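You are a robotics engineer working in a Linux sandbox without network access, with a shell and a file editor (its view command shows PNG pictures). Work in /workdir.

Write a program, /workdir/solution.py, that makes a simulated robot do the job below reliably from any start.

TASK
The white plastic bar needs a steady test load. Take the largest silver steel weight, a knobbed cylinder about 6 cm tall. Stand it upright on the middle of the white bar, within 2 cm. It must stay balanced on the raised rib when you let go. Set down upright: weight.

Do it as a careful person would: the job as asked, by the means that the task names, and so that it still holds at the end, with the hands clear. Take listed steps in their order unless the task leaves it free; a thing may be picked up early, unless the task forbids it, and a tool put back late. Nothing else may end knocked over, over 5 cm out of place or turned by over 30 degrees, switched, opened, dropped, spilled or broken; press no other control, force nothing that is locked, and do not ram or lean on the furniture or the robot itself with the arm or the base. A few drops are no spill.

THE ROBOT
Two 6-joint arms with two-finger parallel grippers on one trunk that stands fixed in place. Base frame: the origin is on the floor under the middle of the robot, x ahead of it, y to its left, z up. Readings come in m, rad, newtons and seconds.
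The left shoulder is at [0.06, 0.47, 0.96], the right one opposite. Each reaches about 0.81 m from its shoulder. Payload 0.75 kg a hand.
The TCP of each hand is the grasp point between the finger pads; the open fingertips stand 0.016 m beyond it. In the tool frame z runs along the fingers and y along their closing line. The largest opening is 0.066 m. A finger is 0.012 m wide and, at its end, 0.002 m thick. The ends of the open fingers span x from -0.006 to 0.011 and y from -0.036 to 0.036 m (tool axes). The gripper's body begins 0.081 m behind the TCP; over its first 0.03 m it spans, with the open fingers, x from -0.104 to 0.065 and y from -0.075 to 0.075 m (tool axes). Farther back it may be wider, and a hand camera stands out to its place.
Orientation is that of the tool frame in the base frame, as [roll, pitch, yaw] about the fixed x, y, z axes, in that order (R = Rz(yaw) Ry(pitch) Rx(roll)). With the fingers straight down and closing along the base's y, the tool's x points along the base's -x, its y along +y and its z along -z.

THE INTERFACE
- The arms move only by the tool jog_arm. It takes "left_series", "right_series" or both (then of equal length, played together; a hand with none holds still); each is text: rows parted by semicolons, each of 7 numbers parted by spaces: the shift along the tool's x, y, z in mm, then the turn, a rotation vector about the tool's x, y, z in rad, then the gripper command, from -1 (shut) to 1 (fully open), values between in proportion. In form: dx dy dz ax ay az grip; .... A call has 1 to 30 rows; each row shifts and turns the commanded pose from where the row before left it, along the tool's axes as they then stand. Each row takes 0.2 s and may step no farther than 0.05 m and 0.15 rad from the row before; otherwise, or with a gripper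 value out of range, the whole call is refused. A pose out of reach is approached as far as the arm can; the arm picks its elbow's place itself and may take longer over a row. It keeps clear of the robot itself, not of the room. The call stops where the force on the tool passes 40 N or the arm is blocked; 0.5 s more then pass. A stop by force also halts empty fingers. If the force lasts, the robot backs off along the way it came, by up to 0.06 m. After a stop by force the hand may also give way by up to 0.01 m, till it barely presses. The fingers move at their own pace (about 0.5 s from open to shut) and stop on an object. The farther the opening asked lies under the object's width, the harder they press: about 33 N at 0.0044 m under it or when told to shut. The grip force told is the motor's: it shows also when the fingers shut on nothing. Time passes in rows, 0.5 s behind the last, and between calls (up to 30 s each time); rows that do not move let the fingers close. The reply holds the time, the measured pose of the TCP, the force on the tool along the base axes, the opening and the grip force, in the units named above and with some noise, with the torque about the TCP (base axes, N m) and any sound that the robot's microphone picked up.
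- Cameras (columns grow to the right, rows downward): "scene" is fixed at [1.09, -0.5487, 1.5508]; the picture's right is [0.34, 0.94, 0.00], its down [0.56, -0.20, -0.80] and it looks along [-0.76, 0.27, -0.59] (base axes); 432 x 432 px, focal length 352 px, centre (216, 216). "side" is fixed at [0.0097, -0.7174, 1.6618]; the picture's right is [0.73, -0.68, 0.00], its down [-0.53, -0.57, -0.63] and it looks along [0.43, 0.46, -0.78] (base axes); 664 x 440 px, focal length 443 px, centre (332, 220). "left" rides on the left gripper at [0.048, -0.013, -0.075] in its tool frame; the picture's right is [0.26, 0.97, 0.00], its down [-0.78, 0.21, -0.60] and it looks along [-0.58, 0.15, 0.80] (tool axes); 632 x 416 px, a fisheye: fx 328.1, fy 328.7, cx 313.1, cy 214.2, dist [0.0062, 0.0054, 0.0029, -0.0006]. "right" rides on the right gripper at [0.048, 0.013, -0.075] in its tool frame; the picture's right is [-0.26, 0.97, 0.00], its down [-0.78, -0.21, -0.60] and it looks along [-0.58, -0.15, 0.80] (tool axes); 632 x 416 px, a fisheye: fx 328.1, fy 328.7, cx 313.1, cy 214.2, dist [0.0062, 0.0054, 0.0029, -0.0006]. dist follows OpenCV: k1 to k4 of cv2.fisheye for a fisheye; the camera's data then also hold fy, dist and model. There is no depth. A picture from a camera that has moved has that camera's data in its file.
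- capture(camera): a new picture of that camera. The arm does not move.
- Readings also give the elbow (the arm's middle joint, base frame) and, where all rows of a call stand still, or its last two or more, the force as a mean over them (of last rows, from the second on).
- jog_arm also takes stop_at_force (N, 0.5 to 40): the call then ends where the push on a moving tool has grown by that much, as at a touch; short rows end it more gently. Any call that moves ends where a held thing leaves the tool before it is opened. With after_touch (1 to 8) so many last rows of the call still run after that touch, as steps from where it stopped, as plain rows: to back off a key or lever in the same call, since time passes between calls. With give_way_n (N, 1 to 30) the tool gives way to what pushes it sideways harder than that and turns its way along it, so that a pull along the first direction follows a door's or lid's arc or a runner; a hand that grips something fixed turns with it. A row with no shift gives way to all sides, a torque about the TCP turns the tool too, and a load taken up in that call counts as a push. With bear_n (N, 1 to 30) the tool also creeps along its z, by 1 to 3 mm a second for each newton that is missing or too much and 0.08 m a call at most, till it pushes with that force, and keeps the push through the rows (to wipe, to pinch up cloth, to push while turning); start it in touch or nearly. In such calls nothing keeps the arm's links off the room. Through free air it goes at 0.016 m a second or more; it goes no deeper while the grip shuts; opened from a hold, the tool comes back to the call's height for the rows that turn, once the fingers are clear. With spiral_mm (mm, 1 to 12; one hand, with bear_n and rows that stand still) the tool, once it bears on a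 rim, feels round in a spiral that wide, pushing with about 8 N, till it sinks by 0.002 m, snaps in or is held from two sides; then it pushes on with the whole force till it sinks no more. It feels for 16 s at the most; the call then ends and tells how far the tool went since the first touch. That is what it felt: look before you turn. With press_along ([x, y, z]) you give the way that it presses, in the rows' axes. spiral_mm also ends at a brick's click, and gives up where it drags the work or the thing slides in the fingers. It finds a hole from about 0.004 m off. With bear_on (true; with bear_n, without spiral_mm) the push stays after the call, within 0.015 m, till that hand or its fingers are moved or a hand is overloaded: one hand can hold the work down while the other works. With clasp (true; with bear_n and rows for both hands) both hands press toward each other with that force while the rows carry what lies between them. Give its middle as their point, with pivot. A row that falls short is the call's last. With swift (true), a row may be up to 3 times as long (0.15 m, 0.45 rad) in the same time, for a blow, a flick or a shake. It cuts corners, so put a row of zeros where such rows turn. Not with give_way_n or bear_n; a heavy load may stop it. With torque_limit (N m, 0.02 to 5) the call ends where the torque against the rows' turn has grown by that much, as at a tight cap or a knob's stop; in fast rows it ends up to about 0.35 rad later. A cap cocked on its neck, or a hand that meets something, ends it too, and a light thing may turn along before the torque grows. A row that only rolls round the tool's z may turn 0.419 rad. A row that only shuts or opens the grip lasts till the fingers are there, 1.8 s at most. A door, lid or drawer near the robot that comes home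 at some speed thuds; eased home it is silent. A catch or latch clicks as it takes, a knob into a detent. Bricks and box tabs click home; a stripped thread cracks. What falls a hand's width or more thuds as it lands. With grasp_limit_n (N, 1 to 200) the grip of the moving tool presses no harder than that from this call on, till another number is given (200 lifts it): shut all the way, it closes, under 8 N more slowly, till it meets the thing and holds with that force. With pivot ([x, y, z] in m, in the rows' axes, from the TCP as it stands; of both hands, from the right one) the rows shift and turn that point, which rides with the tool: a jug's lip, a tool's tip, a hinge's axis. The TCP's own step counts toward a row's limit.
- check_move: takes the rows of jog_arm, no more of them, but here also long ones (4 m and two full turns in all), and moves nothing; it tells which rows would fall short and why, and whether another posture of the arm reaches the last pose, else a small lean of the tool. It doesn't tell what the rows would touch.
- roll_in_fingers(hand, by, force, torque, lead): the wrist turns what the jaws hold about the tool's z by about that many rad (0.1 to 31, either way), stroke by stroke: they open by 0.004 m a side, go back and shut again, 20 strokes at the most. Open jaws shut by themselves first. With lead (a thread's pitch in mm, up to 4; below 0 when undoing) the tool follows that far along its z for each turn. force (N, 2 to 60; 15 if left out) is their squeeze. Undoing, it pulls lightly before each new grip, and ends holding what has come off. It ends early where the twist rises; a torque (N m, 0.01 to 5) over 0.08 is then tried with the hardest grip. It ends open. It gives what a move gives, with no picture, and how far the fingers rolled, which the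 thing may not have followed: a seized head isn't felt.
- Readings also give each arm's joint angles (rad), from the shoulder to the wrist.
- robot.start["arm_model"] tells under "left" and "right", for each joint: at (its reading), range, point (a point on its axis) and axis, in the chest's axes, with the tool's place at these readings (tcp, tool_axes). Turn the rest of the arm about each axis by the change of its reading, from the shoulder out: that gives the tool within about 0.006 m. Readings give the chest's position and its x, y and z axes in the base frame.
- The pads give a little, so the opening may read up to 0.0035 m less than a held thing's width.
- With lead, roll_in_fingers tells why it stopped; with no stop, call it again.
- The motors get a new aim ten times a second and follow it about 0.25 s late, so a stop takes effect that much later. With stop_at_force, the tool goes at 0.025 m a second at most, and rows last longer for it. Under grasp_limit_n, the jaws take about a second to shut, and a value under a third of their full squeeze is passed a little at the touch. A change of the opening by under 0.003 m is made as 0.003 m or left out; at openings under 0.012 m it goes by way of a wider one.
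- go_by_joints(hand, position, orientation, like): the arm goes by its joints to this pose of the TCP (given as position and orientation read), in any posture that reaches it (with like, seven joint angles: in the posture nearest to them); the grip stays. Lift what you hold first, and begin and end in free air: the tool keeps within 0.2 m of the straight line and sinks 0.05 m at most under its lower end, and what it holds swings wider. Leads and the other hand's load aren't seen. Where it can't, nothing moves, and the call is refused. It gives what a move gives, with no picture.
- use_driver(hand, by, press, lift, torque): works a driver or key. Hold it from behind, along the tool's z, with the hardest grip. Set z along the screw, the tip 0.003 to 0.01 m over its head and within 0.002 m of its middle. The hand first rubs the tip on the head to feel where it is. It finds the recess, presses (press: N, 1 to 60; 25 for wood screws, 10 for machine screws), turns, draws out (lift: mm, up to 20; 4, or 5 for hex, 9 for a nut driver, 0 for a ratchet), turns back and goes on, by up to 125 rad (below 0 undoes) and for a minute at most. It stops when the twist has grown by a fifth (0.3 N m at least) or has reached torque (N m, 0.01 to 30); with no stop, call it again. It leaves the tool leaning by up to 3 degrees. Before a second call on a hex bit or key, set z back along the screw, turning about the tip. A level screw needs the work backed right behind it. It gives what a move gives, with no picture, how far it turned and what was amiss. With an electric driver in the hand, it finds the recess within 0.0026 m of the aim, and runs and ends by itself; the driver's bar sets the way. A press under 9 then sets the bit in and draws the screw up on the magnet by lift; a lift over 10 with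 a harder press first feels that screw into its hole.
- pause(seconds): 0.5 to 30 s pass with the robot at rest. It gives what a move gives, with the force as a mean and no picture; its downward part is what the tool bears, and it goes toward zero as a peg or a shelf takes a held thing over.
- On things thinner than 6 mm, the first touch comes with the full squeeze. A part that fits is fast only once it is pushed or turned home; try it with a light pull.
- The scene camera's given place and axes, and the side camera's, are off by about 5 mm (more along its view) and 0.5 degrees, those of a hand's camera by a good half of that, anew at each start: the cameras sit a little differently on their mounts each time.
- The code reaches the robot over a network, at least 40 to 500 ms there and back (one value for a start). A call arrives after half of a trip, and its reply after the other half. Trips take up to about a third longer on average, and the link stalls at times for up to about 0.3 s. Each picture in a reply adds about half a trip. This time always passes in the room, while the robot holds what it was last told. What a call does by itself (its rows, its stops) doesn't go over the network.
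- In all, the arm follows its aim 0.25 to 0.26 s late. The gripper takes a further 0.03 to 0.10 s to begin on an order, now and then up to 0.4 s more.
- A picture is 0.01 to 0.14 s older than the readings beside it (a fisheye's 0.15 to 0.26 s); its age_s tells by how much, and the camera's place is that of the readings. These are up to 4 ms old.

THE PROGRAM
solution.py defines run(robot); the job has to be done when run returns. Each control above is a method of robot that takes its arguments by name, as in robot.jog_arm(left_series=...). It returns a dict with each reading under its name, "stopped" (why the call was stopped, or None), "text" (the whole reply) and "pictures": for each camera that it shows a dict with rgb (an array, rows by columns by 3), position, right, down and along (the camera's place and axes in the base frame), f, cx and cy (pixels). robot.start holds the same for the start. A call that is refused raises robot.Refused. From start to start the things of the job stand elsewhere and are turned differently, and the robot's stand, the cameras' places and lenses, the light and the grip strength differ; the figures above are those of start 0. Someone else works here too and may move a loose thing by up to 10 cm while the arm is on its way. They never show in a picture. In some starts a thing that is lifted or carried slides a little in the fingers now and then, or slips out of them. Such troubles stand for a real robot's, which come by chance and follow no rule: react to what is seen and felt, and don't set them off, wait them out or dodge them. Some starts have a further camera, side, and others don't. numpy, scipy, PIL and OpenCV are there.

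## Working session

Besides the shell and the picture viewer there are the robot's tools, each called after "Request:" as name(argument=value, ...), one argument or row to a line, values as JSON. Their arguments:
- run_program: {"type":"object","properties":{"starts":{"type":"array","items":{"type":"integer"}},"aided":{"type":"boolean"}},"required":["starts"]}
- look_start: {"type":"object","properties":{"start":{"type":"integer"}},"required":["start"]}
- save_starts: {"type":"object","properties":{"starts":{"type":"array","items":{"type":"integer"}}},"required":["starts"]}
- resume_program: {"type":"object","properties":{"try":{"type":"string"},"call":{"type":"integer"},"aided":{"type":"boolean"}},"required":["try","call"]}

Start 0 reads:
clock: 0.0
left_position: [0.3203, 0.1509, 1.0126]
left_orientation: [3.131, -0.007, 3.14]
left_contact_force: [0.4, -0.4, 0.5]
left_ft_torque: [-0.01, -0.02, -0.03]
left_grip_width: 0.066
left_grip_force: 0.2
left_joint angles: [0.887, 0.194, 0.0, 1.48, 0.0, 1.482, 0.885]
left_elbow: [0.133, 0.3799, 1.243]
right_position: [0.3162, -0.7268, 0.9992]
right_orientation: [3.115, -0.028, -3.141]
right_contact_force: [0.3, 1.5, 0.5]
right_ft_torque: [-0.04, 0.0, 0.0]
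right_grip_width: 0.066
right_grip_force: 0.0
right_joint angles: [-0.785, 0.054, 0.0, 1.709, -0.003, 1.417, -0.785]
right_elbow: [0.114, -0.5241, 1.2558]
chest position: [0.0001, -0.0002, 0.9602]
chest axes: [[1.0, -0.0002, 0.0], [0.0002, 1.0, 0.0], [0.0, 0.0, 1.0]]
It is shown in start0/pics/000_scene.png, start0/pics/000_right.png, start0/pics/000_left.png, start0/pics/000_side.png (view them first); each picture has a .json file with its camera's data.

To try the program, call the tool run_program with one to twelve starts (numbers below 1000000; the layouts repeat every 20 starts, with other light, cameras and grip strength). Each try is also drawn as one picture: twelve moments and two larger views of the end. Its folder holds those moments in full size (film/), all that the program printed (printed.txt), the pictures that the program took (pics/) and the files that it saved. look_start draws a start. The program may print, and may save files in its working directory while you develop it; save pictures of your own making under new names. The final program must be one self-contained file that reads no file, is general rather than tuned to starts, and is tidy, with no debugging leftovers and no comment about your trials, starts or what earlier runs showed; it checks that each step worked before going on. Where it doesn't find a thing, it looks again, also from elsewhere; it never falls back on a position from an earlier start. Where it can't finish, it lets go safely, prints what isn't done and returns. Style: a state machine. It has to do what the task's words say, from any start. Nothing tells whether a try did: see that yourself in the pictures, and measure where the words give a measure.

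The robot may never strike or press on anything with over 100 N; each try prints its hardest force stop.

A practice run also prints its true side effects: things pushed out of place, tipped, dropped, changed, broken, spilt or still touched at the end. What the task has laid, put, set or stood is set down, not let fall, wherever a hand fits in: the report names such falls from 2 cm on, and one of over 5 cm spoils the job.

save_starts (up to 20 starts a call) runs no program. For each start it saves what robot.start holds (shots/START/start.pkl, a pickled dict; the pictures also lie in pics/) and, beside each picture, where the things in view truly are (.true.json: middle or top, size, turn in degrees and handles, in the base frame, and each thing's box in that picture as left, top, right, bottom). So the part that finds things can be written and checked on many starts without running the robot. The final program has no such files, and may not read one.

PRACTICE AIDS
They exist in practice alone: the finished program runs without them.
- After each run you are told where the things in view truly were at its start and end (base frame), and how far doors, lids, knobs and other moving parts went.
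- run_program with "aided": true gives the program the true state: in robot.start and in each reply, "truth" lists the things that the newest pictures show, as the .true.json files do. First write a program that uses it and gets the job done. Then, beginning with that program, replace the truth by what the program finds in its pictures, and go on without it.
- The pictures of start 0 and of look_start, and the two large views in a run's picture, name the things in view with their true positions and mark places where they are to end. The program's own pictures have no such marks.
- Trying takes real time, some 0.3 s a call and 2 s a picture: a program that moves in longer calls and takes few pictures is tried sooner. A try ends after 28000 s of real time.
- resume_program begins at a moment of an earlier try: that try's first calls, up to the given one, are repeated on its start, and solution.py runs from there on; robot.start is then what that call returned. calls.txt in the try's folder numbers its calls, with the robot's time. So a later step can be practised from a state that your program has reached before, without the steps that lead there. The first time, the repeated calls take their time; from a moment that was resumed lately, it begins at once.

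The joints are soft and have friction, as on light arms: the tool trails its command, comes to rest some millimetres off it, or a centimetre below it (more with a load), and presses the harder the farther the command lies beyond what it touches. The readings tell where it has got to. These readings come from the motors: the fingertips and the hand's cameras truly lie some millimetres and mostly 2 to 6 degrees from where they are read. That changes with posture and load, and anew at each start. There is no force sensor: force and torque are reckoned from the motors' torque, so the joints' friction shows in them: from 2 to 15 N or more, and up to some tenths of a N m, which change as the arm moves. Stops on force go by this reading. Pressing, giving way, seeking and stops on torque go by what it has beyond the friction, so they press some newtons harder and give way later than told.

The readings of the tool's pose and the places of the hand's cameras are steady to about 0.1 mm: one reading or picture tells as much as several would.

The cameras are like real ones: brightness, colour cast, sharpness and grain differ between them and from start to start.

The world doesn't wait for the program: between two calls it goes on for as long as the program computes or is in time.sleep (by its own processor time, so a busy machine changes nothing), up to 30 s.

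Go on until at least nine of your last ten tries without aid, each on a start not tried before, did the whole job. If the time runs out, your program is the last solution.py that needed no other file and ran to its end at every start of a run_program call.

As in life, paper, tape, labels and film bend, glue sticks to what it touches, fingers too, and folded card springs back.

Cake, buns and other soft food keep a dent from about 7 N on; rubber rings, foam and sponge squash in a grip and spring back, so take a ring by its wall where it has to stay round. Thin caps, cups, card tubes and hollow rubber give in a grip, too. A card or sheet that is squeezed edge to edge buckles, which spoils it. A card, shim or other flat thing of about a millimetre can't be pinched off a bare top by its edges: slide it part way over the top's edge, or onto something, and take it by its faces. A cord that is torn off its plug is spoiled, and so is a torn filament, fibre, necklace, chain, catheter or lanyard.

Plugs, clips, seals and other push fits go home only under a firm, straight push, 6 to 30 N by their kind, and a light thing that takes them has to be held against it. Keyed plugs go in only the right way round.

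```bash
cd /workdir; ls -laR . | head -50; cat start0/pics/*.json
```

```text
.:
total 16
drwxr-xr-x  4 agent agent 4096 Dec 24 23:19 .
drwxr-xr-x 22 root  root  4096 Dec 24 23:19 ..
drwxr-xr-x  2 agent agent 4096 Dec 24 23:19 pics
drwxr-xr-x  3 agent agent 4096 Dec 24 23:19 start0

./pics:
total 8
drwxr-xr-x 2 agent agent 4096 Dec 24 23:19 .
drwxr-xr-x 4 agent agent 4096 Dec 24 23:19 ..

./start0:
total 12
drwxr-xr-x 3 agent agent 4096 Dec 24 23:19 .
drwxr-xr-x 4 agent agent 4096 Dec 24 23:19 ..
drwxr-xr-x 2 agent agent 4096 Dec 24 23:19 pics

./start0/pics:
total 1312
drwxr-xr-x 2 agent agent   4096 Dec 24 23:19 .
drwxr-xr-x 3 agent agent   4096 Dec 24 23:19 ..
-rw-r--r-- 1 agent agent    271 Jan  1  1970 000_left.json
-rw-r--r-- 1 agent agent 383728 Jan  1  1970 000_left.png
-rw-r--r-- 1 agent agent    273 Jan  1  1970 000_right.json
-rw-r--r-- 1 agent agent 305433 Jan  1  1970 000_right.png
-rw-r--r-- 1 agent agent    195 Jan  1  1970 000_scene.json
-rw-r--r-- 1 agent agent 248348 Jan  1  1970 000_scene.png
-rw-r--r-- 1 agent agent    197 Jan  1  1970 000_side.json
-rw-r--r-- 1 agent agent 376535 Jan  1  1970 000_side.png
{"position": [0.2728, 0.1383, 1.0874], "right": [-0.255, 0.9668, 0.0124], "down": [0.7802, 0.1982, 0.5934], "along": [0.5712, 0.161, -0.8048], "f": 328.1, "cx": 313.1, "cy": 214.2, "fy": 328.7, "dist": [0.0062, 0.0054, 0.0029, -0.0006], "model": "fisheye", "age_s": 0.22}{"position": [0.27, -0.7158, 1.0759], "right": [0.2556, 0.9666, 0.0176], "down": [0.7924, -0.2199, 0.5689], "along": [0.5538, -0.1316, -0.8222], "f": 328.1, "cx": 313.1, "cy": 214.2, "fy": 328.7, "dist": [0.0062, 0.0054, 0.0029, -0.0006], "model": "fisheye", "age_s": 0.19}{"position": [1.09, -0.5487, 1.5508], "right": [0.3359, 0.9419, 0.0], "down": [0.5591, -0.1994, -0.8048], "along":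 [-0.758, 0.2703, -0.5936], "f": 351.7, "cx": 216.0, "cy": 216.0, "age_s": 0.036}{"position": [0.0097, -0.7174, 1.6618], "right": [0.7295, -0.684, 0.0], "down": [-0.533, -0.5685, -0.6267], "along": [0.4286, 0.4572, -0.7793], "f": 443.0, "cx": 332.0, "cy": 220.0, "age_s": 0.032}
```

View /workdir/start0/pics/000_scene.png

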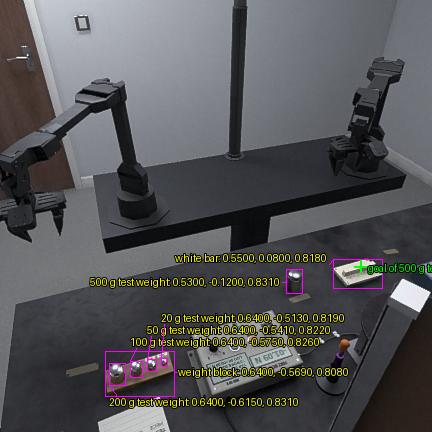

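View /workdir/start0/pics/000_right.png

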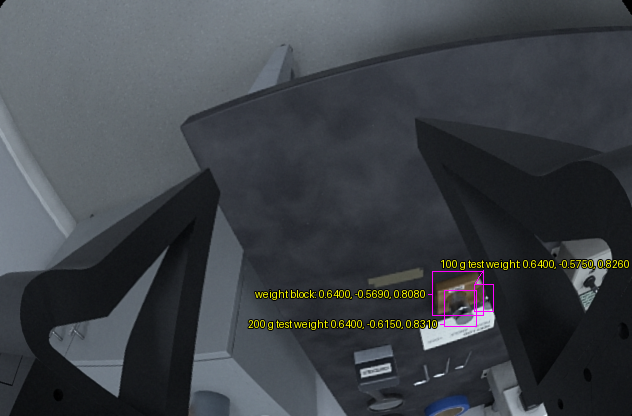

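View /workdir/start0/pics/000_left.png

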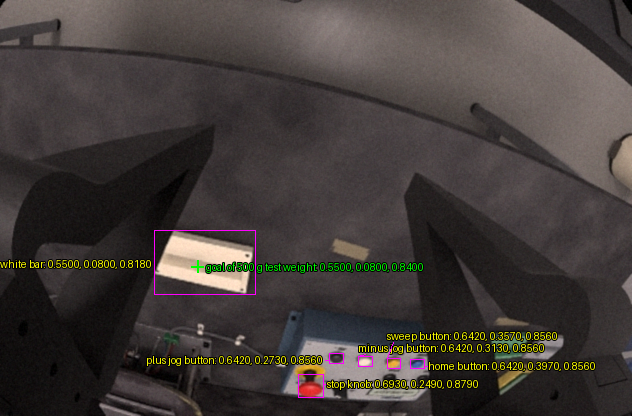

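View /workdir/start0/pics/000_side.png

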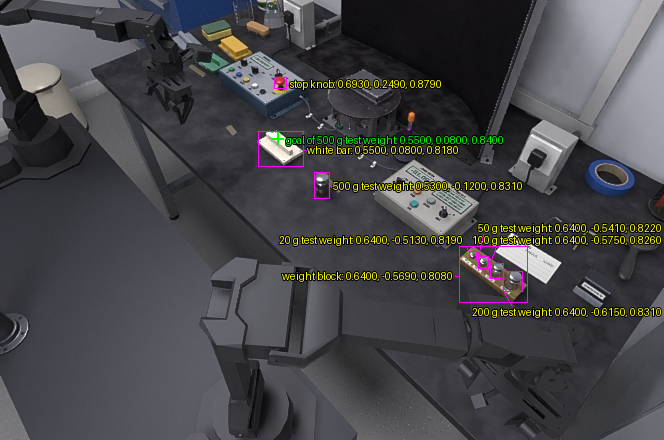

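Request:
save_starts(
  starts=[0,1,2,3,4,5,6,7,8,9,10,11,12,13,14,15,16,17,18,19],
)

```text
shots/0: start.pkl, pics/000_scene.true.json, pics/000_right.true.json, pics/000_left.true.json, pics/000_side.true.json
shots/1: start.pkl, pics/000_scene.true.json, pics/000_right.true.json, pics/000_left.true.json, pics/000_side.true.json
shots/2: start.pkl, pics/000_scene.true.json, pics/000_right.true.json, pics/000_left.true.json, pics/000_side.true.json
shots/3: start.pkl, pics/000_scene.true.json, pics/000_right.true.json, pics/000_left.true.json, pics/000_side.true.json
shots/4: start.pkl, pics/000_scene.true.json, pics/000_right.true.json, pics/000_left.true.json, pics/000_side.true.json
shots/5: start.pkl, pics/000_scene.true.json, pics/000_right.true.json, pics/000_left.true.json, pics/000_side.true.json
shots/6: start.pkl, pics/000_scene.true.json, pics/000_right.true.json, pics/000_left.true.json, pics/000_side.true.json
shots/7: start.pkl, pics/000_scene.true.json, pics/000_right.true.json, pics/000_left.true.json, pics/000_side.true.json
shots/8: start.pkl, pics/000_scene.true.json, pics/000_right.true.json, pics/000_left.true.json, pics/000_side.true.json
shots/9: start.pkl, pics/000_scene.true.json, pics/000_right.true.json, pics/000_left.true.json, pics/000_side.true.json
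shots/10: start.pkl, pics/000_scene.true.json, pics/000_right.true.json, pics/000_left.true.json, pics/000_side.true.json
shots/11: start.pkl, pics/000_scene.true.json, pics/000_right.true.json, pics/000_left.true.json, pics/000_side.true.json
shots/12: start.pkl, pics/000_scene.true.json, pics/000_right.true.json, pics/000_left.true.json, pics/000_side.true.json
shots/13: start.pkl, pics/000_scene.true.json, pics/000_right.true.json, pics/000_left.true.json, pics/000_side.true.json
shots/14: start.pkl, pics/000_scene.true.json, pics/000_right.true.json, pics/000_left.true.json, pics/000_side.true.json
shots/15: start.pkl, pics/000_scene.true.json, pics/000_right.true.json, pics/000_left.true.json, pics/000_side.true.json
shots/16: start.pkl, pics/000_scene.true.json, pics/000_right.true.json, pics/000_left.true.json, pics/000_side.true.json
shots/17: start.pkl, pics/000_scene.true.json, pics/000_right.true.json, pics/000_left.true.json, pics/000_side.true.json
shots/18: start.pkl, pics/000_scene.true.json, pics/000_right.true.json, pics/000_left.true.json, pics/000_side.true.json
shots/19: start.pkl, pics/000_scene.true.json, pics/000_right.true.json, pics/000_left.true.json, pics/000_side.true.json
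```

```bash
cd /workdir; ls shots shots/0 shots/0/pics; cat shots/0/pics/*scene.true.json; nproc; free -g; python3 -c "import cv2,scipy,numpy;print(cv2.__version__,scipy.__version__,numpy.__version__)"; pip list 2>/dev/null
```

```text
shots:
0
1
10
11
12
13
14
15
16
17
18
19
2
3
4
5
6
7
8
9

shots/0:
pics
start.pkl

shots/0/pics:
000_left.json
000_left.png
000_left.true.json
000_right.json
000_right.png
000_right.true.json
000_scene.json
000_scene.png
000_scene.true.json
000_side.json
000_side.png
000_side.true.json
{"time_s": 0.0, "things": [{"name": "500 g test weight", "centre": [0.53, -0.12, 0.831], "size": [0.038, 0.038, 0.062], "yaw": -90.0, "tilt": 0, "foot_top_z": [0.8, 0.862], "box": [286, 269, 302, 293]}, {"name": "white bar", "centre": [0.55, 0.08, 0.818], "size": [0.119, 0.068, 0.037], "yaw": -90.0, "tilt": 0, "foot_top_z": [0.8, 0.837], "box": [333, 259, 382, 288]}, {"name": "plus jog button", "centre": [0.642, 0.273, 0.856], "handles": [[0.642, 0.273, 0.86]], "moves": "slides", "axis": [0.0, 0.0, -1.0], "now": -0.0, "shut_open": [0.0, 0.004]}, {"name": "200 g test weight", "centre": [0.64, -0.615, 0.831], "size": [0.028, 0.028, 0.046], "yaw": -90.0, "tilt": 0, "foot_top_z": [0.808, 0.854], "box": [109, 363, 125, 385]}, {"name": "minus jog button", "centre": [0.642, 0.313, 0.856], "handles": [[0.642, 0.313, 0.86]], "moves": "slides", "axis": [0.0, 0.0, -1.0], "now": -0.0, "shut_open": [0.0, 0.004]}, {"name": "100 g test weight", "centre": [0.64, -0.575, 0.826], "size": [0.022, 0.022, 0.037], "yaw": -90.0, "tilt": 0, "foot_top_z": [0.808, 0.845], "box": [130, 361, 142, 377]}, {"name": "weight block", "centre": [0.64, -0.569, 0.808], "size": [0.144, 0.052, 0.016], "yaw": -90.0, "tilt": 0, "foot_top_z": [0.8, 0.816], "box": [105, 351, 174, 396]}, {"name": "stop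 knob", "centre": [0.693, 0.249, 0.879], "handles": [[0.693, 0.249, 0.883]], "moves": "slides", "axis": [0.0, 0.0, -1.0], "now": 0.0, "shut_open": [0.0, 0.008]}, {"name": "sweep button", "centre": [0.642, 0.357, 0.856], "handles": [[0.642, 0.357, 0.86]], "moves": "slides", "axis": [0.0, 0.0, -1.0], "now": -0.0, "shut_open": [0.0, 0.004]}, {"name": "50 g test weight", "centre": [0.64, -0.541, 0.822], "size": [0.018, 0.018, 0.028], "yaw": -90.0, "tilt": 0, "foot_top_z": [0.808, 0.836], "box": [147, 359, 156, 371]}, {"name": "20 g test weight", "centre": [0.64, -0.513, 0.819], "size": [0.013, 0.013, 0.021], "yaw": -90.0, "tilt": 0, "foot_top_z": [0.808, 0.829], "box": [161, 358, 167, 366]}, {"name": "home button", "centre": [0.642, 0.397, 0.856], "handles": [[0.642, 0.397, 0.86]], "moves": "slides", "axis": [0.0, 0.0, -1.0], "now": -0.0, "shut_open": [0.0, 0.004]}]}2
               total        used        free      shared  buff/cache   available
Mem:               3           0           3           0           0           3
Swap:              0           0           0
4.12.0 1.16.1 2.3.5
```

```bash
cd /workdir; cat > a.py <<'E'
import pickle, json, glob, numpy as np
for s in range(20):
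    st=pickle.load(open(f'shots/{s}/start.pkl','rb'))
    if s==0:
        for k,v in st.items():
            if k=='pictures': print({c:{kk:(vv if kk!='rgb' else vv.shape) for kk,vv in p.items()} for c,p in v.items()})
            else: print(k,':',v)
    th={}
    for f in glob.glob(f'shots/{s}/pics/*.true.json'):
        for t in json.load(open(f))['things']:
            th.setdefault(t['name'],[t,[]])[1].append(f.split('_')[-1].split('.')[0]+('' if 'box' in t else '?'))
    print('---',s,list(st['pictures']), st['left_position'],st['right_position'], st['chest position'])
    for n in ['500 g test weight','white bar','weight block','stop knob']:
        if n in th:
            t,c=th[n]; print('   ',n,t['centre'],t.get('size'),t.get('yaw'),t.get('foot_top_z'),c)
    print('    ',[n for n in th if 'button' not in n and 'weight' not in n])
    p=st['pictures']['scene']; print('    scene',p['position'],p['along'],p['f'],p['rgb'].shape)
E
python3 a.py
```

```text
stopped : None
text : clock: 0.0
left_position: [0.3203, 0.1509, 1.0126]
left_orientation: [3.131, -0.007, 3.14]
left_contact_force: [0.4, -0.4, 0.5]
left_ft_torque: [-0.01, -0.02, -0.03]
left_grip_width: 0.066
left_grip_force: 0.2
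left_joint angles: [0.887, 0.194, 0.0, 1.48, 0.0, 1.482, 0.885]
left_elbow: [0.133, 0.3799, 1.243]
right_position: [0.3162, -0.7268, 0.9992]
right_orientation: [3.115, -0.028, -3.141]
right_contact_force: [0.3, 1.5, 0.5]
right_ft_torque: [-0.04, 0.0, 0.0]
right_grip_width: 0.066
right_grip_force: 0.0
right_joint angles: [-0.785, 0.054, 0.0, 1.709, -0.003, 1.417, -0.785]
right_elbow: [0.114, -0.5241, 1.2558]
chest position: [0.0001, -0.0002, 0.9602]
chest axes: [[1.0, -0.0002, 0.0], [0.0002, 1.0, 0.0], [0.0, 0.0, 1.0]]
clock : 0.0
left_position : [0.3203, 0.1509, 1.0126]
left_orientation : [3.131, -0.007, 3.14]
left_contact_force : [0.4, -0.4, 0.5]
left_ft_torque : [-0.01, -0.02, -0.03]
left_grip_width : 0.066
left_grip_force : 0.2
left_joint angles : [0.887, 0.194, 0.0, 1.48, 0.0, 1.482, 0.885]
left_elbow : [0.133, 0.3799, 1.243]
right_position : [0.3162, -0.7268, 0.9992]
right_orientation : [3.115, -0.028, -3.141]
right_contact_force : [0.3, 1.5, 0.5]
right_ft_torque : [-0.04, 0.0, 0.0]
right_grip_width : 0.066
right_grip_force : 0.0
right_joint angles : [-0.785, 0.054, 0.0, 1.709, -0.003, 1.417, -0.785]
right_elbow : [0.114, -0.5241, 1.2558]
chest position : [0.0001, -0.0002, 0.9602]
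chest axes : [[1.0, -0.0002, 0.0], [0.0002, 1.0, 0.0], [0.0, 0.0, 1.0]]
{'scene': {'position': array([ 1.09  , -0.5487,  1.5508]), 'right': array([0.3359, 0.9419, 0.    ]), 'down': array([ 0.5591, -0.1994, -0.8048]), 'along': array([-0.758 ,  0.2703, -0.5936]), 'f': 351.7, 'cx': 216.0, 'cy': 216.0, 'age_s': 0.036, 'rgb': (432, 432, 3)}, 'right': {'position': array([ 0.27  , -0.7158,  1.0759]), 'right': array([0.2556, 0.9666, 0.0176]), 'down': array([ 0.7924, -0.2199,  0.5689]), 'along': array([ 0.5538, -0.1316, -0.8222]), 'f': 328.1, 'cx': 313.1, 'cy': 214.2, 'fy': 328.7, 'dist': array([ 0.0062,  0.0054,  0.0029, -0.0006]), 'model': 'fisheye', 'age_s': 0.19, 'rgb': (416, 632, 3)}, 'left': {'position': array([0.2728, 0.1383, 1.0874]), 'right': array([-0.255 ,  0.9668,  0.0124]), 'down': array([0.7802, 0.1982, 0.5934]), 'along': array([ 0.5712,  0.161 , -0.8048]), 'f': 328.1, 'cx': 313.1, 'cy': 214.2, 'fy': 328.7, 'dist': array([ 0.0062,  0.0054,  0.0029, -0.0006]), 'model': 'fisheye', 'age_s': 0.22, 'rgb': (416, 632, 3)}, 'side': {'position': array([ 0.0097, -0.7174,  1.6618]), 'right': array([ 0.7295, -0.684 ,  0.    ]), 'down': array([-0.533 , -0.5685, -0.6267]), 'along': array([ 0.4286,  0.4572, -0.7793]), 'f': 443.0, 'cx': 332.0, 'cy': 220.0, 'age_s': 0.032, 'rgb': (440, 664, 3)}}
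arm_model : {'left': {'at': [0.8868, 0.19321, 0.0, 1.47986, -0.0007, 1.48196, 0.88418], 'range': [[-3.05433, 3.05433], [-1.81514, 1.22173], [0.0, 0.0], [0.03491, 3.10669], [-3.05433, 3.05433], [-1.8326, 2.19911], [-3.05433, 3.05433]], 'point': [[0.06, 0.47, -0.048], [0.06, 0.47, 0.0], [0.06, 0.47, 0.0], [0.1333, 0.3801, 0.283], [0.2591, 0.2259, 0.2626], [0.3219, 0.1488, 0.2524], [0.3211, 0.1499, 0.1476]], 'axis': [[0.0, 0.0, -1.0], [0.775, 0.632, 0.0], [0.0, 0.0, 0.0], [0.775, 0.632, 0.0], [-0.6287, 0.771, 0.102], [0.775, 0.6319, 0.0006], [0.008, -0.0108, 0.9999]], 'slides': [False, False, False, False, False, False, False], 'tcp': [0.3204, 0.1509, 0.0526], 'tool_axes': [[-1.0, 0.0017, 0.0072], [0.0018, 0.9999, 0.0108], [-0.0072, 0.0108, -0.9999]]}, 'right': {'at': [-0.78487, 0.05498, 0.0, 1.70868, -0.00262, 1.41686, -0.7847], 'range': [[-3.05433, 3.05433], [-1.81514, 1.22173], [0.0, 0.0], [0.03491, 3.10669], [-3.05433, 3.05433], [-1.8326, 2.19911], [-3.05433, 3.05433]], 'point': [[0.06, -0.47, -0.0481], [0.06, -0.47, 0.0], [0.06, -0.47, 0.0], [0.1137, -0.5237, 0.2963], [0.2526, -0.6624, 0.258], [0.322, -0.7317, 0.2388], [0.319, -0.729, 0.1341]], 'axis': [[0.0, 0.0, 1.0], [0.7067, 0.7075, 0.0], [0.0, 0.0, 0.0], [0.7067, 0.7075, 0.0], [0.6944, -0.6936, -0.1916], [0.7063, 0.7079, -0.0026], [-0.0293, 0.0256, -0.9992]], 'slides': [False, False, False, False, False, False, False], 'tcp': [0.3163, -0.7266, 0.0392], 'tool_axes': [[-0.9996, 0.0001, 0.0286], [0.0008, 0.9997, 0.0256], [-0.0285, 0.0256, -0.9993]]}}
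--- 0 ['scene', 'right', 'left', 'side'] [0.3203, 0.1509, 1.0126] [0.3162, -0.7268, 0.9992] [0.0001, -0.0002, 0.9602]
    500 g test weight [0.53, -0.12, 0.831] [0.038, 0.038, 0.062] -90.0 [0.8, 0.862] ['side', 'scene', 'right?', 'left?']
    white bar [0.55, 0.08, 0.818] [0.119, 0.068, 0.037] -90.0 [0.8, 0.837] ['side', 'scene', 'right?', 'left']
    weight block [0.64, -0.569, 0.808] [0.144, 0.052, 0.016] -90.0 [0.8, 0.816] ['side', 'scene', 'right', 'left?']
    stop knob [0.693, 0.249, 0.879] None None None ['side', 'scene?', 'right?', 'left']
     ['white bar', 'stop knob']
    scene [ 1.09   -0.5487  1.5508] [-0.758   0.2703 -0.5936] 351.7 (432, 432, 3)
--- 1 ['scene', 'right', 'left', 'side'] [0.3396, 0.1004, 1.0121] [0.3224, -0.1475, 1.0649] [-0.0001, -0.0, 0.96]
    500 g test weight [0.43, -0.12, 0.831] [0.038, 0.038, 0.062] -90.0 [0.8, 0.862] ['side', 'scene', 'right', 'left']
    white bar [0.45, 0.08, 0.818] [0.119, 0.068, 0.037] -90.0 [0.8, 0.837] ['side', 'scene', 'right', 'left']
    stop knob [0.593, 0.249, 0.879] None None None ['side', 'scene', 'right?', 'left']
     ['white bar', 'stop knob', 'meter switch', 'angle dial', 'turntable', 'speed dial', 'rubber tip', 'force plate']
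    scene [0.9947 0.5704 1.5186] [-0.6364 -0.556  -0.5347] 593.5 (432, 432, 3)
--- 2 ['scene', 'right', 'left', 'side'] [0.3396, 0.0989, 1.0127] [0.2711, -0.1046, 1.07] [0.0001, 0.0001, 0.9599]
    500 g test weight [0.43, -0.12, 0.831] [0.038, 0.038, 0.062] -90.0 [0.8, 0.862] ['side', 'scene', 'right', 'left']
    white bar [0.45, 0.08, 0.818] [0.119, 0.068, 0.037] -90.0 [0.8, 0.837] ['side', 'scene', 'right', 'left']
    stop knob [0.593, 0.249, 0.879] None None None ['side?', 'scene', 'right?', 'left']
     ['white bar', 'stop knob', 'angle dial', 'turntable', 'speed dial', 'force plate', 'meter switch', 'drive switch']
    scene [ 0.2233 -0.8957  1.4769] [ 0.0927  0.8666 -0.4903] 593.5 (432, 432, 3)
--- 3 ['scene', 'right', 'left', 'side'] [0.2683, 0.1118, 1.0831] [0.371, -0.1919, 1.0131] [-0.0001, 0.0001, 0.96]
    500 g test weight [0.43, -0.12, 0.831] [0.038, 0.038, 0.062] -90.0 [0.8, 0.862] ['side', 'scene', 'right', 'left?']
    white bar [0.45, 0.08, 0.818] [0.119, 0.068, 0.037] -90.0 [0.8, 0.837] ['side', 'scene', 'right', 'left']
    stop knob [0.593, 0.249, 0.879] None None None ['side', 'scene?', 'right?', 'left']
     ['white bar', 'meter switch', 'unit dial', 'rubber tip', 'touch probe', 'probe stand', 'turntable', 'force plate', 'stop knob']
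    scene [ 0.9239 -0.08    1.3303] [-0.8424  0.0702 -0.5343] 593.5 (432, 432, 3)
--- 4 ['scene', 'right', 'left', 'side'] [0.3276, 0.1344, 1.0123] [0.3694, -0.1968, 1.0131] [-0.0002, 0.0, 0.96]
    500 g test weight [0.43, -0.12, 0.831] [0.038, 0.038, 0.062] -90.0 [0.8, 0.862] ['side', 'scene', 'right', 'left']
    white bar [0.45, 0.08, 0.818] [0.119, 0.068, 0.037] -90.0 [0.8, 0.837] ['side', 'scene', 'right', 'left']
    stop knob [0.593, 0.249, 0.879] None None None ['side', 'scene?', 'right?', 'left']
     ['white bar', 'meter switch', 'stop knob', 'rubber tip', 'touch probe', 'angle dial', 'probe stand', 'speed dial']
    scene [0.5353 0.4359 1.4529] [-0.3096 -0.6303 -0.712 ] 558.6 (432, 432, 3)
--- 5 ['scene', 'right', 'left', 'side'] [0.2784, 0.0823, 1.0731] [0.3612, -0.2686, 1.086] [-0.0, -0.0001, 0.9602]
    500 g test weight [0.43, -0.17, 0.831] [0.038, 0.038, 0.062] -90.0 [0.8, 0.862] ['side', 'scene', 'right', 'left']
    white bar [0.45, 0.03, 0.818] [0.119, 0.068, 0.037] -90.0 [0.8, 0.837] ['side', 'scene', 'right', 'left']
    stop knob [0.593, 0.199, 0.879] None None None ['side', 'scene?', 'right?', 'left']
     ['white bar', 'meter switch', 'unit dial', 'rubber tip', 'stop knob', 'touch probe', 'probe stand']
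    scene [0.8952 0.1219 1.3391] [-0.788  -0.2885 -0.544 ] 593.5 (432, 432, 3)
--- 6 ['scene', 'right', 'left', 'side'] [0.3332, 0.1207, 1.0459] [0.3133, -0.165, 1.0709] [0.0001, 0.0001, 0.96]
    500 g test weight [0.43, -0.12, 0.831] [0.038, 0.038, 0.062] -90.0 [0.8, 0.862] ['side', 'scene', 'right', 'left']
    white bar [0.45, 0.08, 0.818] [0.119, 0.068, 0.037] -90.0 [0.8, 0.837] ['side', 'scene', 'right', 'left']
    stop knob [0.593, 0.249, 0.879] None None None ['side?', 'scene?', 'right?', 'left']
     ['white bar', 'stop knob', 'meter switch', 'angle dial', 'rubber tip', 'unit dial', 'turntable', 'force plate', 'touch probe']
    scene [ 0.4989 -0.4391  1.4873] [-0.2636  0.5933 -0.7606] 593.5 (432, 432, 3)
--- 7 ['scene', 'right', 'left', 'side'] [0.3115, 0.1693, 1.0572] [0.3237, -0.143, 1.0387] [0.0, -0.0, 0.9602]
    500 g test weight [0.48, -0.07, 0.831] [0.038, 0.038, 0.062] -90.0 [0.8, 0.862] ['side', 'scene', 'right', 'left?']
    white bar [0.5, 0.13, 0.818] [0.119, 0.068, 0.037] -90.0 [0.8, 0.837] ['side', 'scene', 'right?', 'left']
    stop knob [0.643, 0.299, 0.879] None None None ['side?', 'scene?', 'right?', 'left']
     ['white bar', 'meter switch', 'stop knob', 'unit dial', 'rubber tip']
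    scene [ 0.6953 -0.3659  1.4593] [-0.4364  0.5491 -0.7128] 593.5 (432, 432, 3)
--- 8 ['scene', 'right', 'left', 'side'] [0.3118, 0.1686, 1.0814] [0.2795, -0.0759, 1.0536] [0.0, -0.0001, 0.9598]
    500 g test weight [0.48, -0.07, 0.831] [0.038, 0.038, 0.062] -90.0 [0.8, 0.862] ['side', 'scene', 'right', 'left']
    white bar [0.5, 0.13, 0.818] [0.119, 0.068, 0.037] -90.0 [0.8, 0.837] ['side', 'scene', 'right?', 'left']
    stop knob [0.643, 0.299, 0.879] None None None ['side', 'scene?', 'right', 'left']
     ['white bar', 'stop knob', 'meter switch']
    scene [0.748  0.528  1.3105] [-0.518  -0.6909 -0.5043] 573.7 (432, 432, 3)
--- 9 ['scene', 'right', 'left', 'side'] [0.3252, 0.1411, 1.0126] [0.3321, -0.1239, 1.0553] [0.0, 0.0001, 0.96]
    500 g test weight [0.43, -0.12, 0.831] [0.038, 0.038, 0.062] -90.0 [0.8, 0.862] ['side', 'scene', 'right', 'left']
    white bar [0.45, 0.08, 0.818] [0.119, 0.068, 0.037] -90.0 [0.8, 0.837] ['side', 'scene', 'right', 'left']
    stop knob [0.593, 0.249, 0.879] None None None ['side?', 'scene', 'right?', 'left']
     ['white bar', 'stop knob', 'meter switch', 'angle dial', 'speed dial', 'rubber tip', 'touch probe', 'turntable', 'drive switch']
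    scene [-0.0618 -0.4118  1.3519] [ 0.5887  0.6225 -0.5157] 593.5 (432, 432, 3)
--- 10 ['scene', 'right', 'left', 'side'] [0.3232, 0.1446, 1.0126] [0.2599, -0.1291, 1.1043] [0.0, 0.0002, 0.96]
    500 g test weight [0.43, -0.12, 0.831] [0.038, 0.038, 0.062] -90.0 [0.8, 0.862] ['side', 'scene', 'right', 'left']
    white bar [0.45, 0.08, 0.818] [0.119, 0.068, 0.037] -90.0 [0.8, 0.837] ['side', 'scene', 'right', 'left']
    stop knob [0.593, 0.249, 0.879] None None None ['side', 'scene?', 'right?', 'left']
     ['white bar', 'stop knob', 'angle dial', 'speed dial', 'meter switch', 'turntable', 'force plate']
    scene [0.6418 0.492  1.35  ] [-0.4498 -0.6976 -0.5577] 571.3 (432, 432, 3)
--- 11 ['scene', 'right', 'left', 'side'] [0.3126, 0.167, 1.1041] [0.3406, -0.7025, 1.0606] [-0.0, -0.0, 0.96]
    500 g test weight [0.53, -0.07, 0.831] [0.038, 0.038, 0.062] -90.0 [0.8, 0.862] ['side', 'scene', 'right', 'left']
    white bar [0.55, 0.13, 0.818] [0.119, 0.068, 0.037] -90.0 [0.8, 0.837] ['side', 'scene', 'right?', 'left']
    weight block [0.64, -0.519, 0.808] [0.144, 0.052, 0.016] -90.0 [0.8, 0.816] ['side', 'scene', 'right', 'left?']
     ['white bar']
    scene [ 1.0693 -0.5537  1.5892] [-0.7373  0.2975 -0.6065] 342.6 (432, 432, 3)
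--- 12 ['scene', 'right', 'left', 'side'] [0.3339, 0.1185, 1.0123] [0.3174, -0.1575, 1.0552] [-0.0, 0.0001, 0.96]
    500 g test weight [0.48, -0.12, 0.831] [0.038, 0.038, 0.062] -90.0 [0.8, 0.862] ['side', 'scene', 'right', 'left']
    white bar [0.5, 0.08, 0.818] [0.119, 0.068, 0.037] -90.0 [0.8, 0.837] ['side', 'scene', 'right', 'left']
    stop knob [0.643, 0.249, 0.879] None None None ['side', 'scene?', 'right?', 'left']
     ['white bar', 'stop knob', 'meter switch', 'angle dial', 'unit dial', 'rubber tip', 'turntable']
    scene [ 0.8489 -0.1218  1.4626] [-0.6704  0.1507 -0.7266] 593.5 (432, 432, 3)
--- 13 ['scene', 'right', 'left', 'side'] [0.3696, 0.1964, 1.0132] [0.3415, -0.7012, 1.0649] [0.0001, -0.0, 0.9599]
    500 g test weight [0.48, -0.07, 0.831] [0.038, 0.038, 0.062] -90.0 [0.8, 0.862] ['side', 'scene', 'right?', 'left']
    white bar [0.5, 0.13, 0.818] [0.119, 0.068, 0.037] -90.0 [0.8, 0.837] ['side', 'scene', 'right?', 'left']
    weight block [0.59, -0.519, 0.808] [0.144, 0.052, 0.016] -90.0 [0.8, 0.816] ['side', 'scene', 'right', 'left?']
    stop knob [0.643, 0.299, 0.879] None None None ['side', 'scene?', 'right?', 'left']
     ['white bar', 'stop knob', 'angle dial', 'speed dial', 'turntable']
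    scene [ 0.9813 -0.4666  1.6569] [-0.6879  0.2132 -0.6938] 336.7 (432, 432, 3)
--- 14 ['scene', 'right', 'left', 'side'] [0.2868, 0.0445, 1.0683] [0.2966, -0.1939, 1.1226] [0.0, -0.0001, 0.9602]
    500 g test weight [0.53, -0.22, 0.831] [0.038, 0.038, 0.062] -90.0 [0.8, 0.862] ['side', 'scene', 'right', 'left?']
    white bar [0.55, -0.02, 0.818] [0.119, 0.068, 0.037] -90.0 [0.8, 0.837] ['side', 'scene', 'right', 'left']
     ['white bar']
    scene [0.7894 0.3685 1.3312] [-0.544  -0.6475 -0.5337] 572.2 (432, 432, 3)
--- 15 ['scene', 'right', 'left', 'side'] [0.2668, 0.1125, 1.0822] [0.2742, -0.0945, 1.0672] [-0.0, 0.0, 0.96]
    500 g test weight [0.43, -0.07, 0.831] [0.038, 0.038, 0.062] -90.0 [0.8, 0.862] ['side', 'scene', 'right', 'left?']
    white bar [0.45, 0.13, 0.818] [0.119, 0.068, 0.037] -90.0 [0.8, 0.837] ['side', 'scene', 'right', 'left']
    stop knob [0.593, 0.299, 0.879] None None None ['side?', 'scene?', 'right?', 'left']
     ['white bar', 'meter switch', 'stop knob', 'unit dial', 'rubber tip']
    scene [ 0.5265 -0.3639  1.4961] [-0.3062  0.5455 -0.7802] 578.8 (432, 432, 3)
--- 16 ['scene', 'right', 'left', 'side'] [0.2679, 0.1118, 1.0756] [0.2818, -0.0697, 1.0677] [-0.0, 0.0, 0.96]
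    500 g test weight [0.43, -0.07, 0.831] [0.038, 0.038, 0.062] -90.0 [0.8, 0.862] ['side', 'scene', 'right', 'left?']
    white bar [0.45, 0.13, 0.818] [0.119, 0.068, 0.037] -90.0 [0.8, 0.837] ['side', 'scene', 'right?', 'left']
    stop knob [0.593, 0.299, 0.879] None None None ['side', 'scene?', 'right', 'left']
     ['white bar', 'meter switch', 'stop knob', 'rubber tip']
    scene [0.5923 0.4455 1.4815] [-0.3396 -0.5944 -0.7289] 548.8 (432, 432, 3)
--- 17 ['scene', 'right', 'left', 'side'] [0.3323, 0.1227, 1.0128] [0.3321, -0.1222, 1.0124] [-0.0002, -0.0001, 0.96]
    500 g test weight [0.43, -0.12, 0.831] [0.038, 0.038, 0.062] -90.0 [0.8, 0.862] ['side', 'scene', 'right', 'left']
    white bar [0.45, 0.08, 0.818] [0.119, 0.068, 0.037] -90.0 [0.8, 0.837] ['side', 'scene', 'right', 'left']
    stop knob [0.593, 0.249, 0.879] None None None ['side', 'scene?', 'right?', 'left']
     ['white bar', 'meter switch', 'stop knob', 'rubber tip', 'angle dial', 'speed dial', 'unit dial', 'touch probe']
    scene [0.8039 0.375  1.819 ] [-0.4394 -0.3939 -0.8073] 593.5 (432, 432, 3)
--- 18 ['scene', 'right', 'left', 'side'] [0.3828, 0.3095, 1.0367] [0.3409, -0.0943, 1.0122] [-0.0001, 0.0001, 0.9601]
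    500 g test weight [0.43, -0.02, 0.831] [0.038, 0.038, 0.062] -90.0 [0.8, 0.862] ['side', 'scene', 'right', 'left']
    white bar [0.45, 0.18, 0.818] [0.119, 0.068, 0.037] -90.0 [0.8, 0.837] ['side', 'scene', 'right', 'left']
    stop knob [0.593, 0.349, 0.879] None None None ['side', 'scene?', 'right?', 'left']
     ['white bar', 'stop knob', 'meter switch', 'speed dial', 'angle dial', 'rubber tip', 'touch probe', 'turntable', 'probe stand']
    scene [-0.0882  0.4319  1.4492] [ 0.6206 -0.5103 -0.5954] 515.6 (432, 432, 3)
--- 19 ['scene', 'right', 'left', 'side'] [0.3416, 0.0941, 1.04] [0.2651, -0.1167, 1.0927] [0.0001, 0.0, 0.9599]
    500 g test weight [0.43, -0.12, 0.831] [0.038, 0.038, 0.062] -90.0 [0.8, 0.862] ['side', 'scene', 'right', 'left']
    white bar [0.45, 0.08, 0.818] [0.119, 0.068, 0.037] -90.0 [0.8, 0.837] ['side', 'scene', 'right', 'left']
    stop knob [0.593, 0.249, 0.879] None None None ['side', 'scene?', 'right?', 'left']
     ['white bar', 'stop knob', 'turntable', 'meter switch', 'angle dial', 'force plate', 'speed dial']
    scene [0.7313 0.2923 1.4495] [-0.5538 -0.4294 -0.7134] 593.5 (432, 432, 3)
```

```bash
cd /workdir; cat > mont.py <<'E'
import cv2, numpy as np, sys
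def mont(files,out,cols,scale=1.0,labels=None):
    ims=[cv2.imread(f) if isinstance(f,str) else f for f in files]
    ims=[cv2.resize(i,None,fx=scale,fy=scale,interpolation=cv2.INTER_AREA if scale<1 else cv2.INTER_CUBIC) for i in ims]
    h=max(i.shape[0] for i in ims); w=max(i.shape[1] for i in ims)
    rows=(len(ims)+cols-1)//cols
    M=np.zeros((h*rows,w*cols,3),np.uint8)
    for k,i in enumerate(ims):
        M[k//cols*h:k//cols*h+i.shape[0],k%cols*w:k%cols*w+i.shape[1]]=i
        cv2.putText(M,str(labels[k] if labels else k),(k%cols*w+4,k//cols*h+16),0,0.55,(0,255,255),1)
    cv2.imwrite(out,M)
E
mkdir -p v; python3 -c "
from mont import *
mont([f'shots/{s}/pics/000_scene.png' for s in range(12)],'v/scene.png',4)
mont([f'shots/{s}/pics/000_side.png' for s in range(9)],'v/side.png',3)
mont([f'shots/{s}/pics/000_right.png' for s in range(9)],'v/right.png',3)
mont([f'shots/{s}/pics/000_left.png' for s in range(9)],'v/left.png',3)
"; cat shots/1/pics/000_scene.true.json
```

```text
{"time_s": 0.0, "things": [{"name": "500 g test weight", "centre": [0.43, -0.12, 0.831], "size": [0.038, 0.038, 0.062], "yaw": -90.0, "tilt": 0, "foot_top_z": [0.8, 0.862], "box": [122, 258, 145, 294]}, {"name": "white bar", "centre": [0.45, 0.08, 0.818], "size": [0.119, 0.068, 0.037], "yaw": -90.0, "tilt": 0, "foot_top_z": [0.8, 0.837], "box": [167, 310, 247, 370]}, {"name": "plus jog button", "centre": [0.542, 0.273, 0.856], "handles": [[0.542, 0.273, 0.86]], "moves": "slides", "axis": [0.0, 0.0, -1.0], "now": -0.0, "shut_open": [0.0, 0.004], "box": [260, 410, 274, 423]}, {"name": "stop knob", "centre": [0.593, 0.249, 0.879], "handles": [[0.593, 0.249, 0.883]], "moves": "slides", "axis": [0.0, 0.0, -1.0], "now": 0.0, "shut_open": [0.0, 0.008], "box": [217, 406, 243, 432]}, {"name": "minus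 jog button", "centre": [0.542, 0.313, 0.856], "handles": [[0.542, 0.313, 0.86]], "moves": "slides", "axis": [0.0, 0.0, -1.0], "now": -0.0, "shut_open": [0.0, 0.004], "box": [285, 426, 298, 432]}, {"name": "meter switch", "centre": [0.563, -0.267, 0.857], "handles": [[0.563, -0.267, 0.862]], "moves": "turns", "axis": [0.0, 0.0, -1.0], "pivot": [0.563, -0.267, 0.848], "now": 60.0, "shut_open": [0.0, 60.0], "box": [17, 258, 31, 272]}, {"name": "sweep button", "centre": [0.542, 0.357, 0.856], "handles": [[0.542, 0.357, 0.86]], "moves": "slides", "axis": [0.0, 0.0, -1.0], "now": -0.0, "shut_open": [0.0, 0.004]}, {"name": "log button", "centre": [0.537, -0.335, 0.852], "handles": [[0.537, -0.335, 0.856]], "moves": "slides", "axis": [0.0, 0.0, -1.0], "now": -0.0, "shut_open": [0.0, 0.004], "box": [11, 243, 21, 251]}, {"name": "tare button", "centre": [0.575, -0.313, 0.852], "handles": [[0.575, -0.313, 0.856]], "moves": "slides", "axis": [0.0, 0.0, -1.0], "now": -0.0, "shut_open": [0.0, 0.004], "box": [0, 256, 10, 264]}, {"name": "angle dial", "centre": [0.631, 0.307, 0.861], "handles": [[0.631, 0.307, 0.866]], "moves": "turns", "axis": [0.0, 0.0, -1.0], "pivot": [0.631, 0.307, 0.852], "now": 120.0, "shut_open": [-120.0, 120.0]}, {"name": "home button", "centre": [0.542, 0.397, 0.856], "handles": [[0.542, 0.397, 0.86]], "moves": "slides", "axis": [0.0, 0.0, -1.0], "now": -0.0, "shut_open": [0.0, 0.004]}, {"name": "turntable", "centre": [0.704, 0.0, 0.909], "handles": [[0.6, 0.0, 0.907]], "moves": "turns", "axis": [0.0, 0.0, 1.0], "pivot": [0.7, 0.0, 0.91], "now": 90.0, "shut_open": [0.0, 90.0], "box": [0, 307, 118, 419]}, {"name": "clear button", "centre": [0.575, -0.357, 0.852], "handles": [[0.575, -0.357, 0.856]], "moves": "slides", "axis": [0.0, 0.0, -1.0], "now": -0.0, "shut_open":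 [0.0, 0.004]}, {"name": "speed dial", "centre": [0.589, 0.373, 0.861], "handles": [[0.589, 0.373, 0.866]], "moves": "turns", "axis": [0.0, 0.0, -1.0], "pivot": [0.589, 0.373, 0.852], "now": 40.0, "shut_open": [-40.0, 40.0]}, {"name": "rubber tip", "centre": [0.695, -0.175, 0.937], "size": [0.016, 0.016, 0.022], "yaw": -90.0, "tilt": 0, "foot_top_z": [0.926, 0.948]}, {"name": "force plate", "centre": [0.722, 0.0, 0.937], "moves": "slides", "axis": [0.0, 0.0, -1.0], "now": -0.0, "shut_open": [0.0, 0.0], "box": [0, 317, 75, 388]}]}
```

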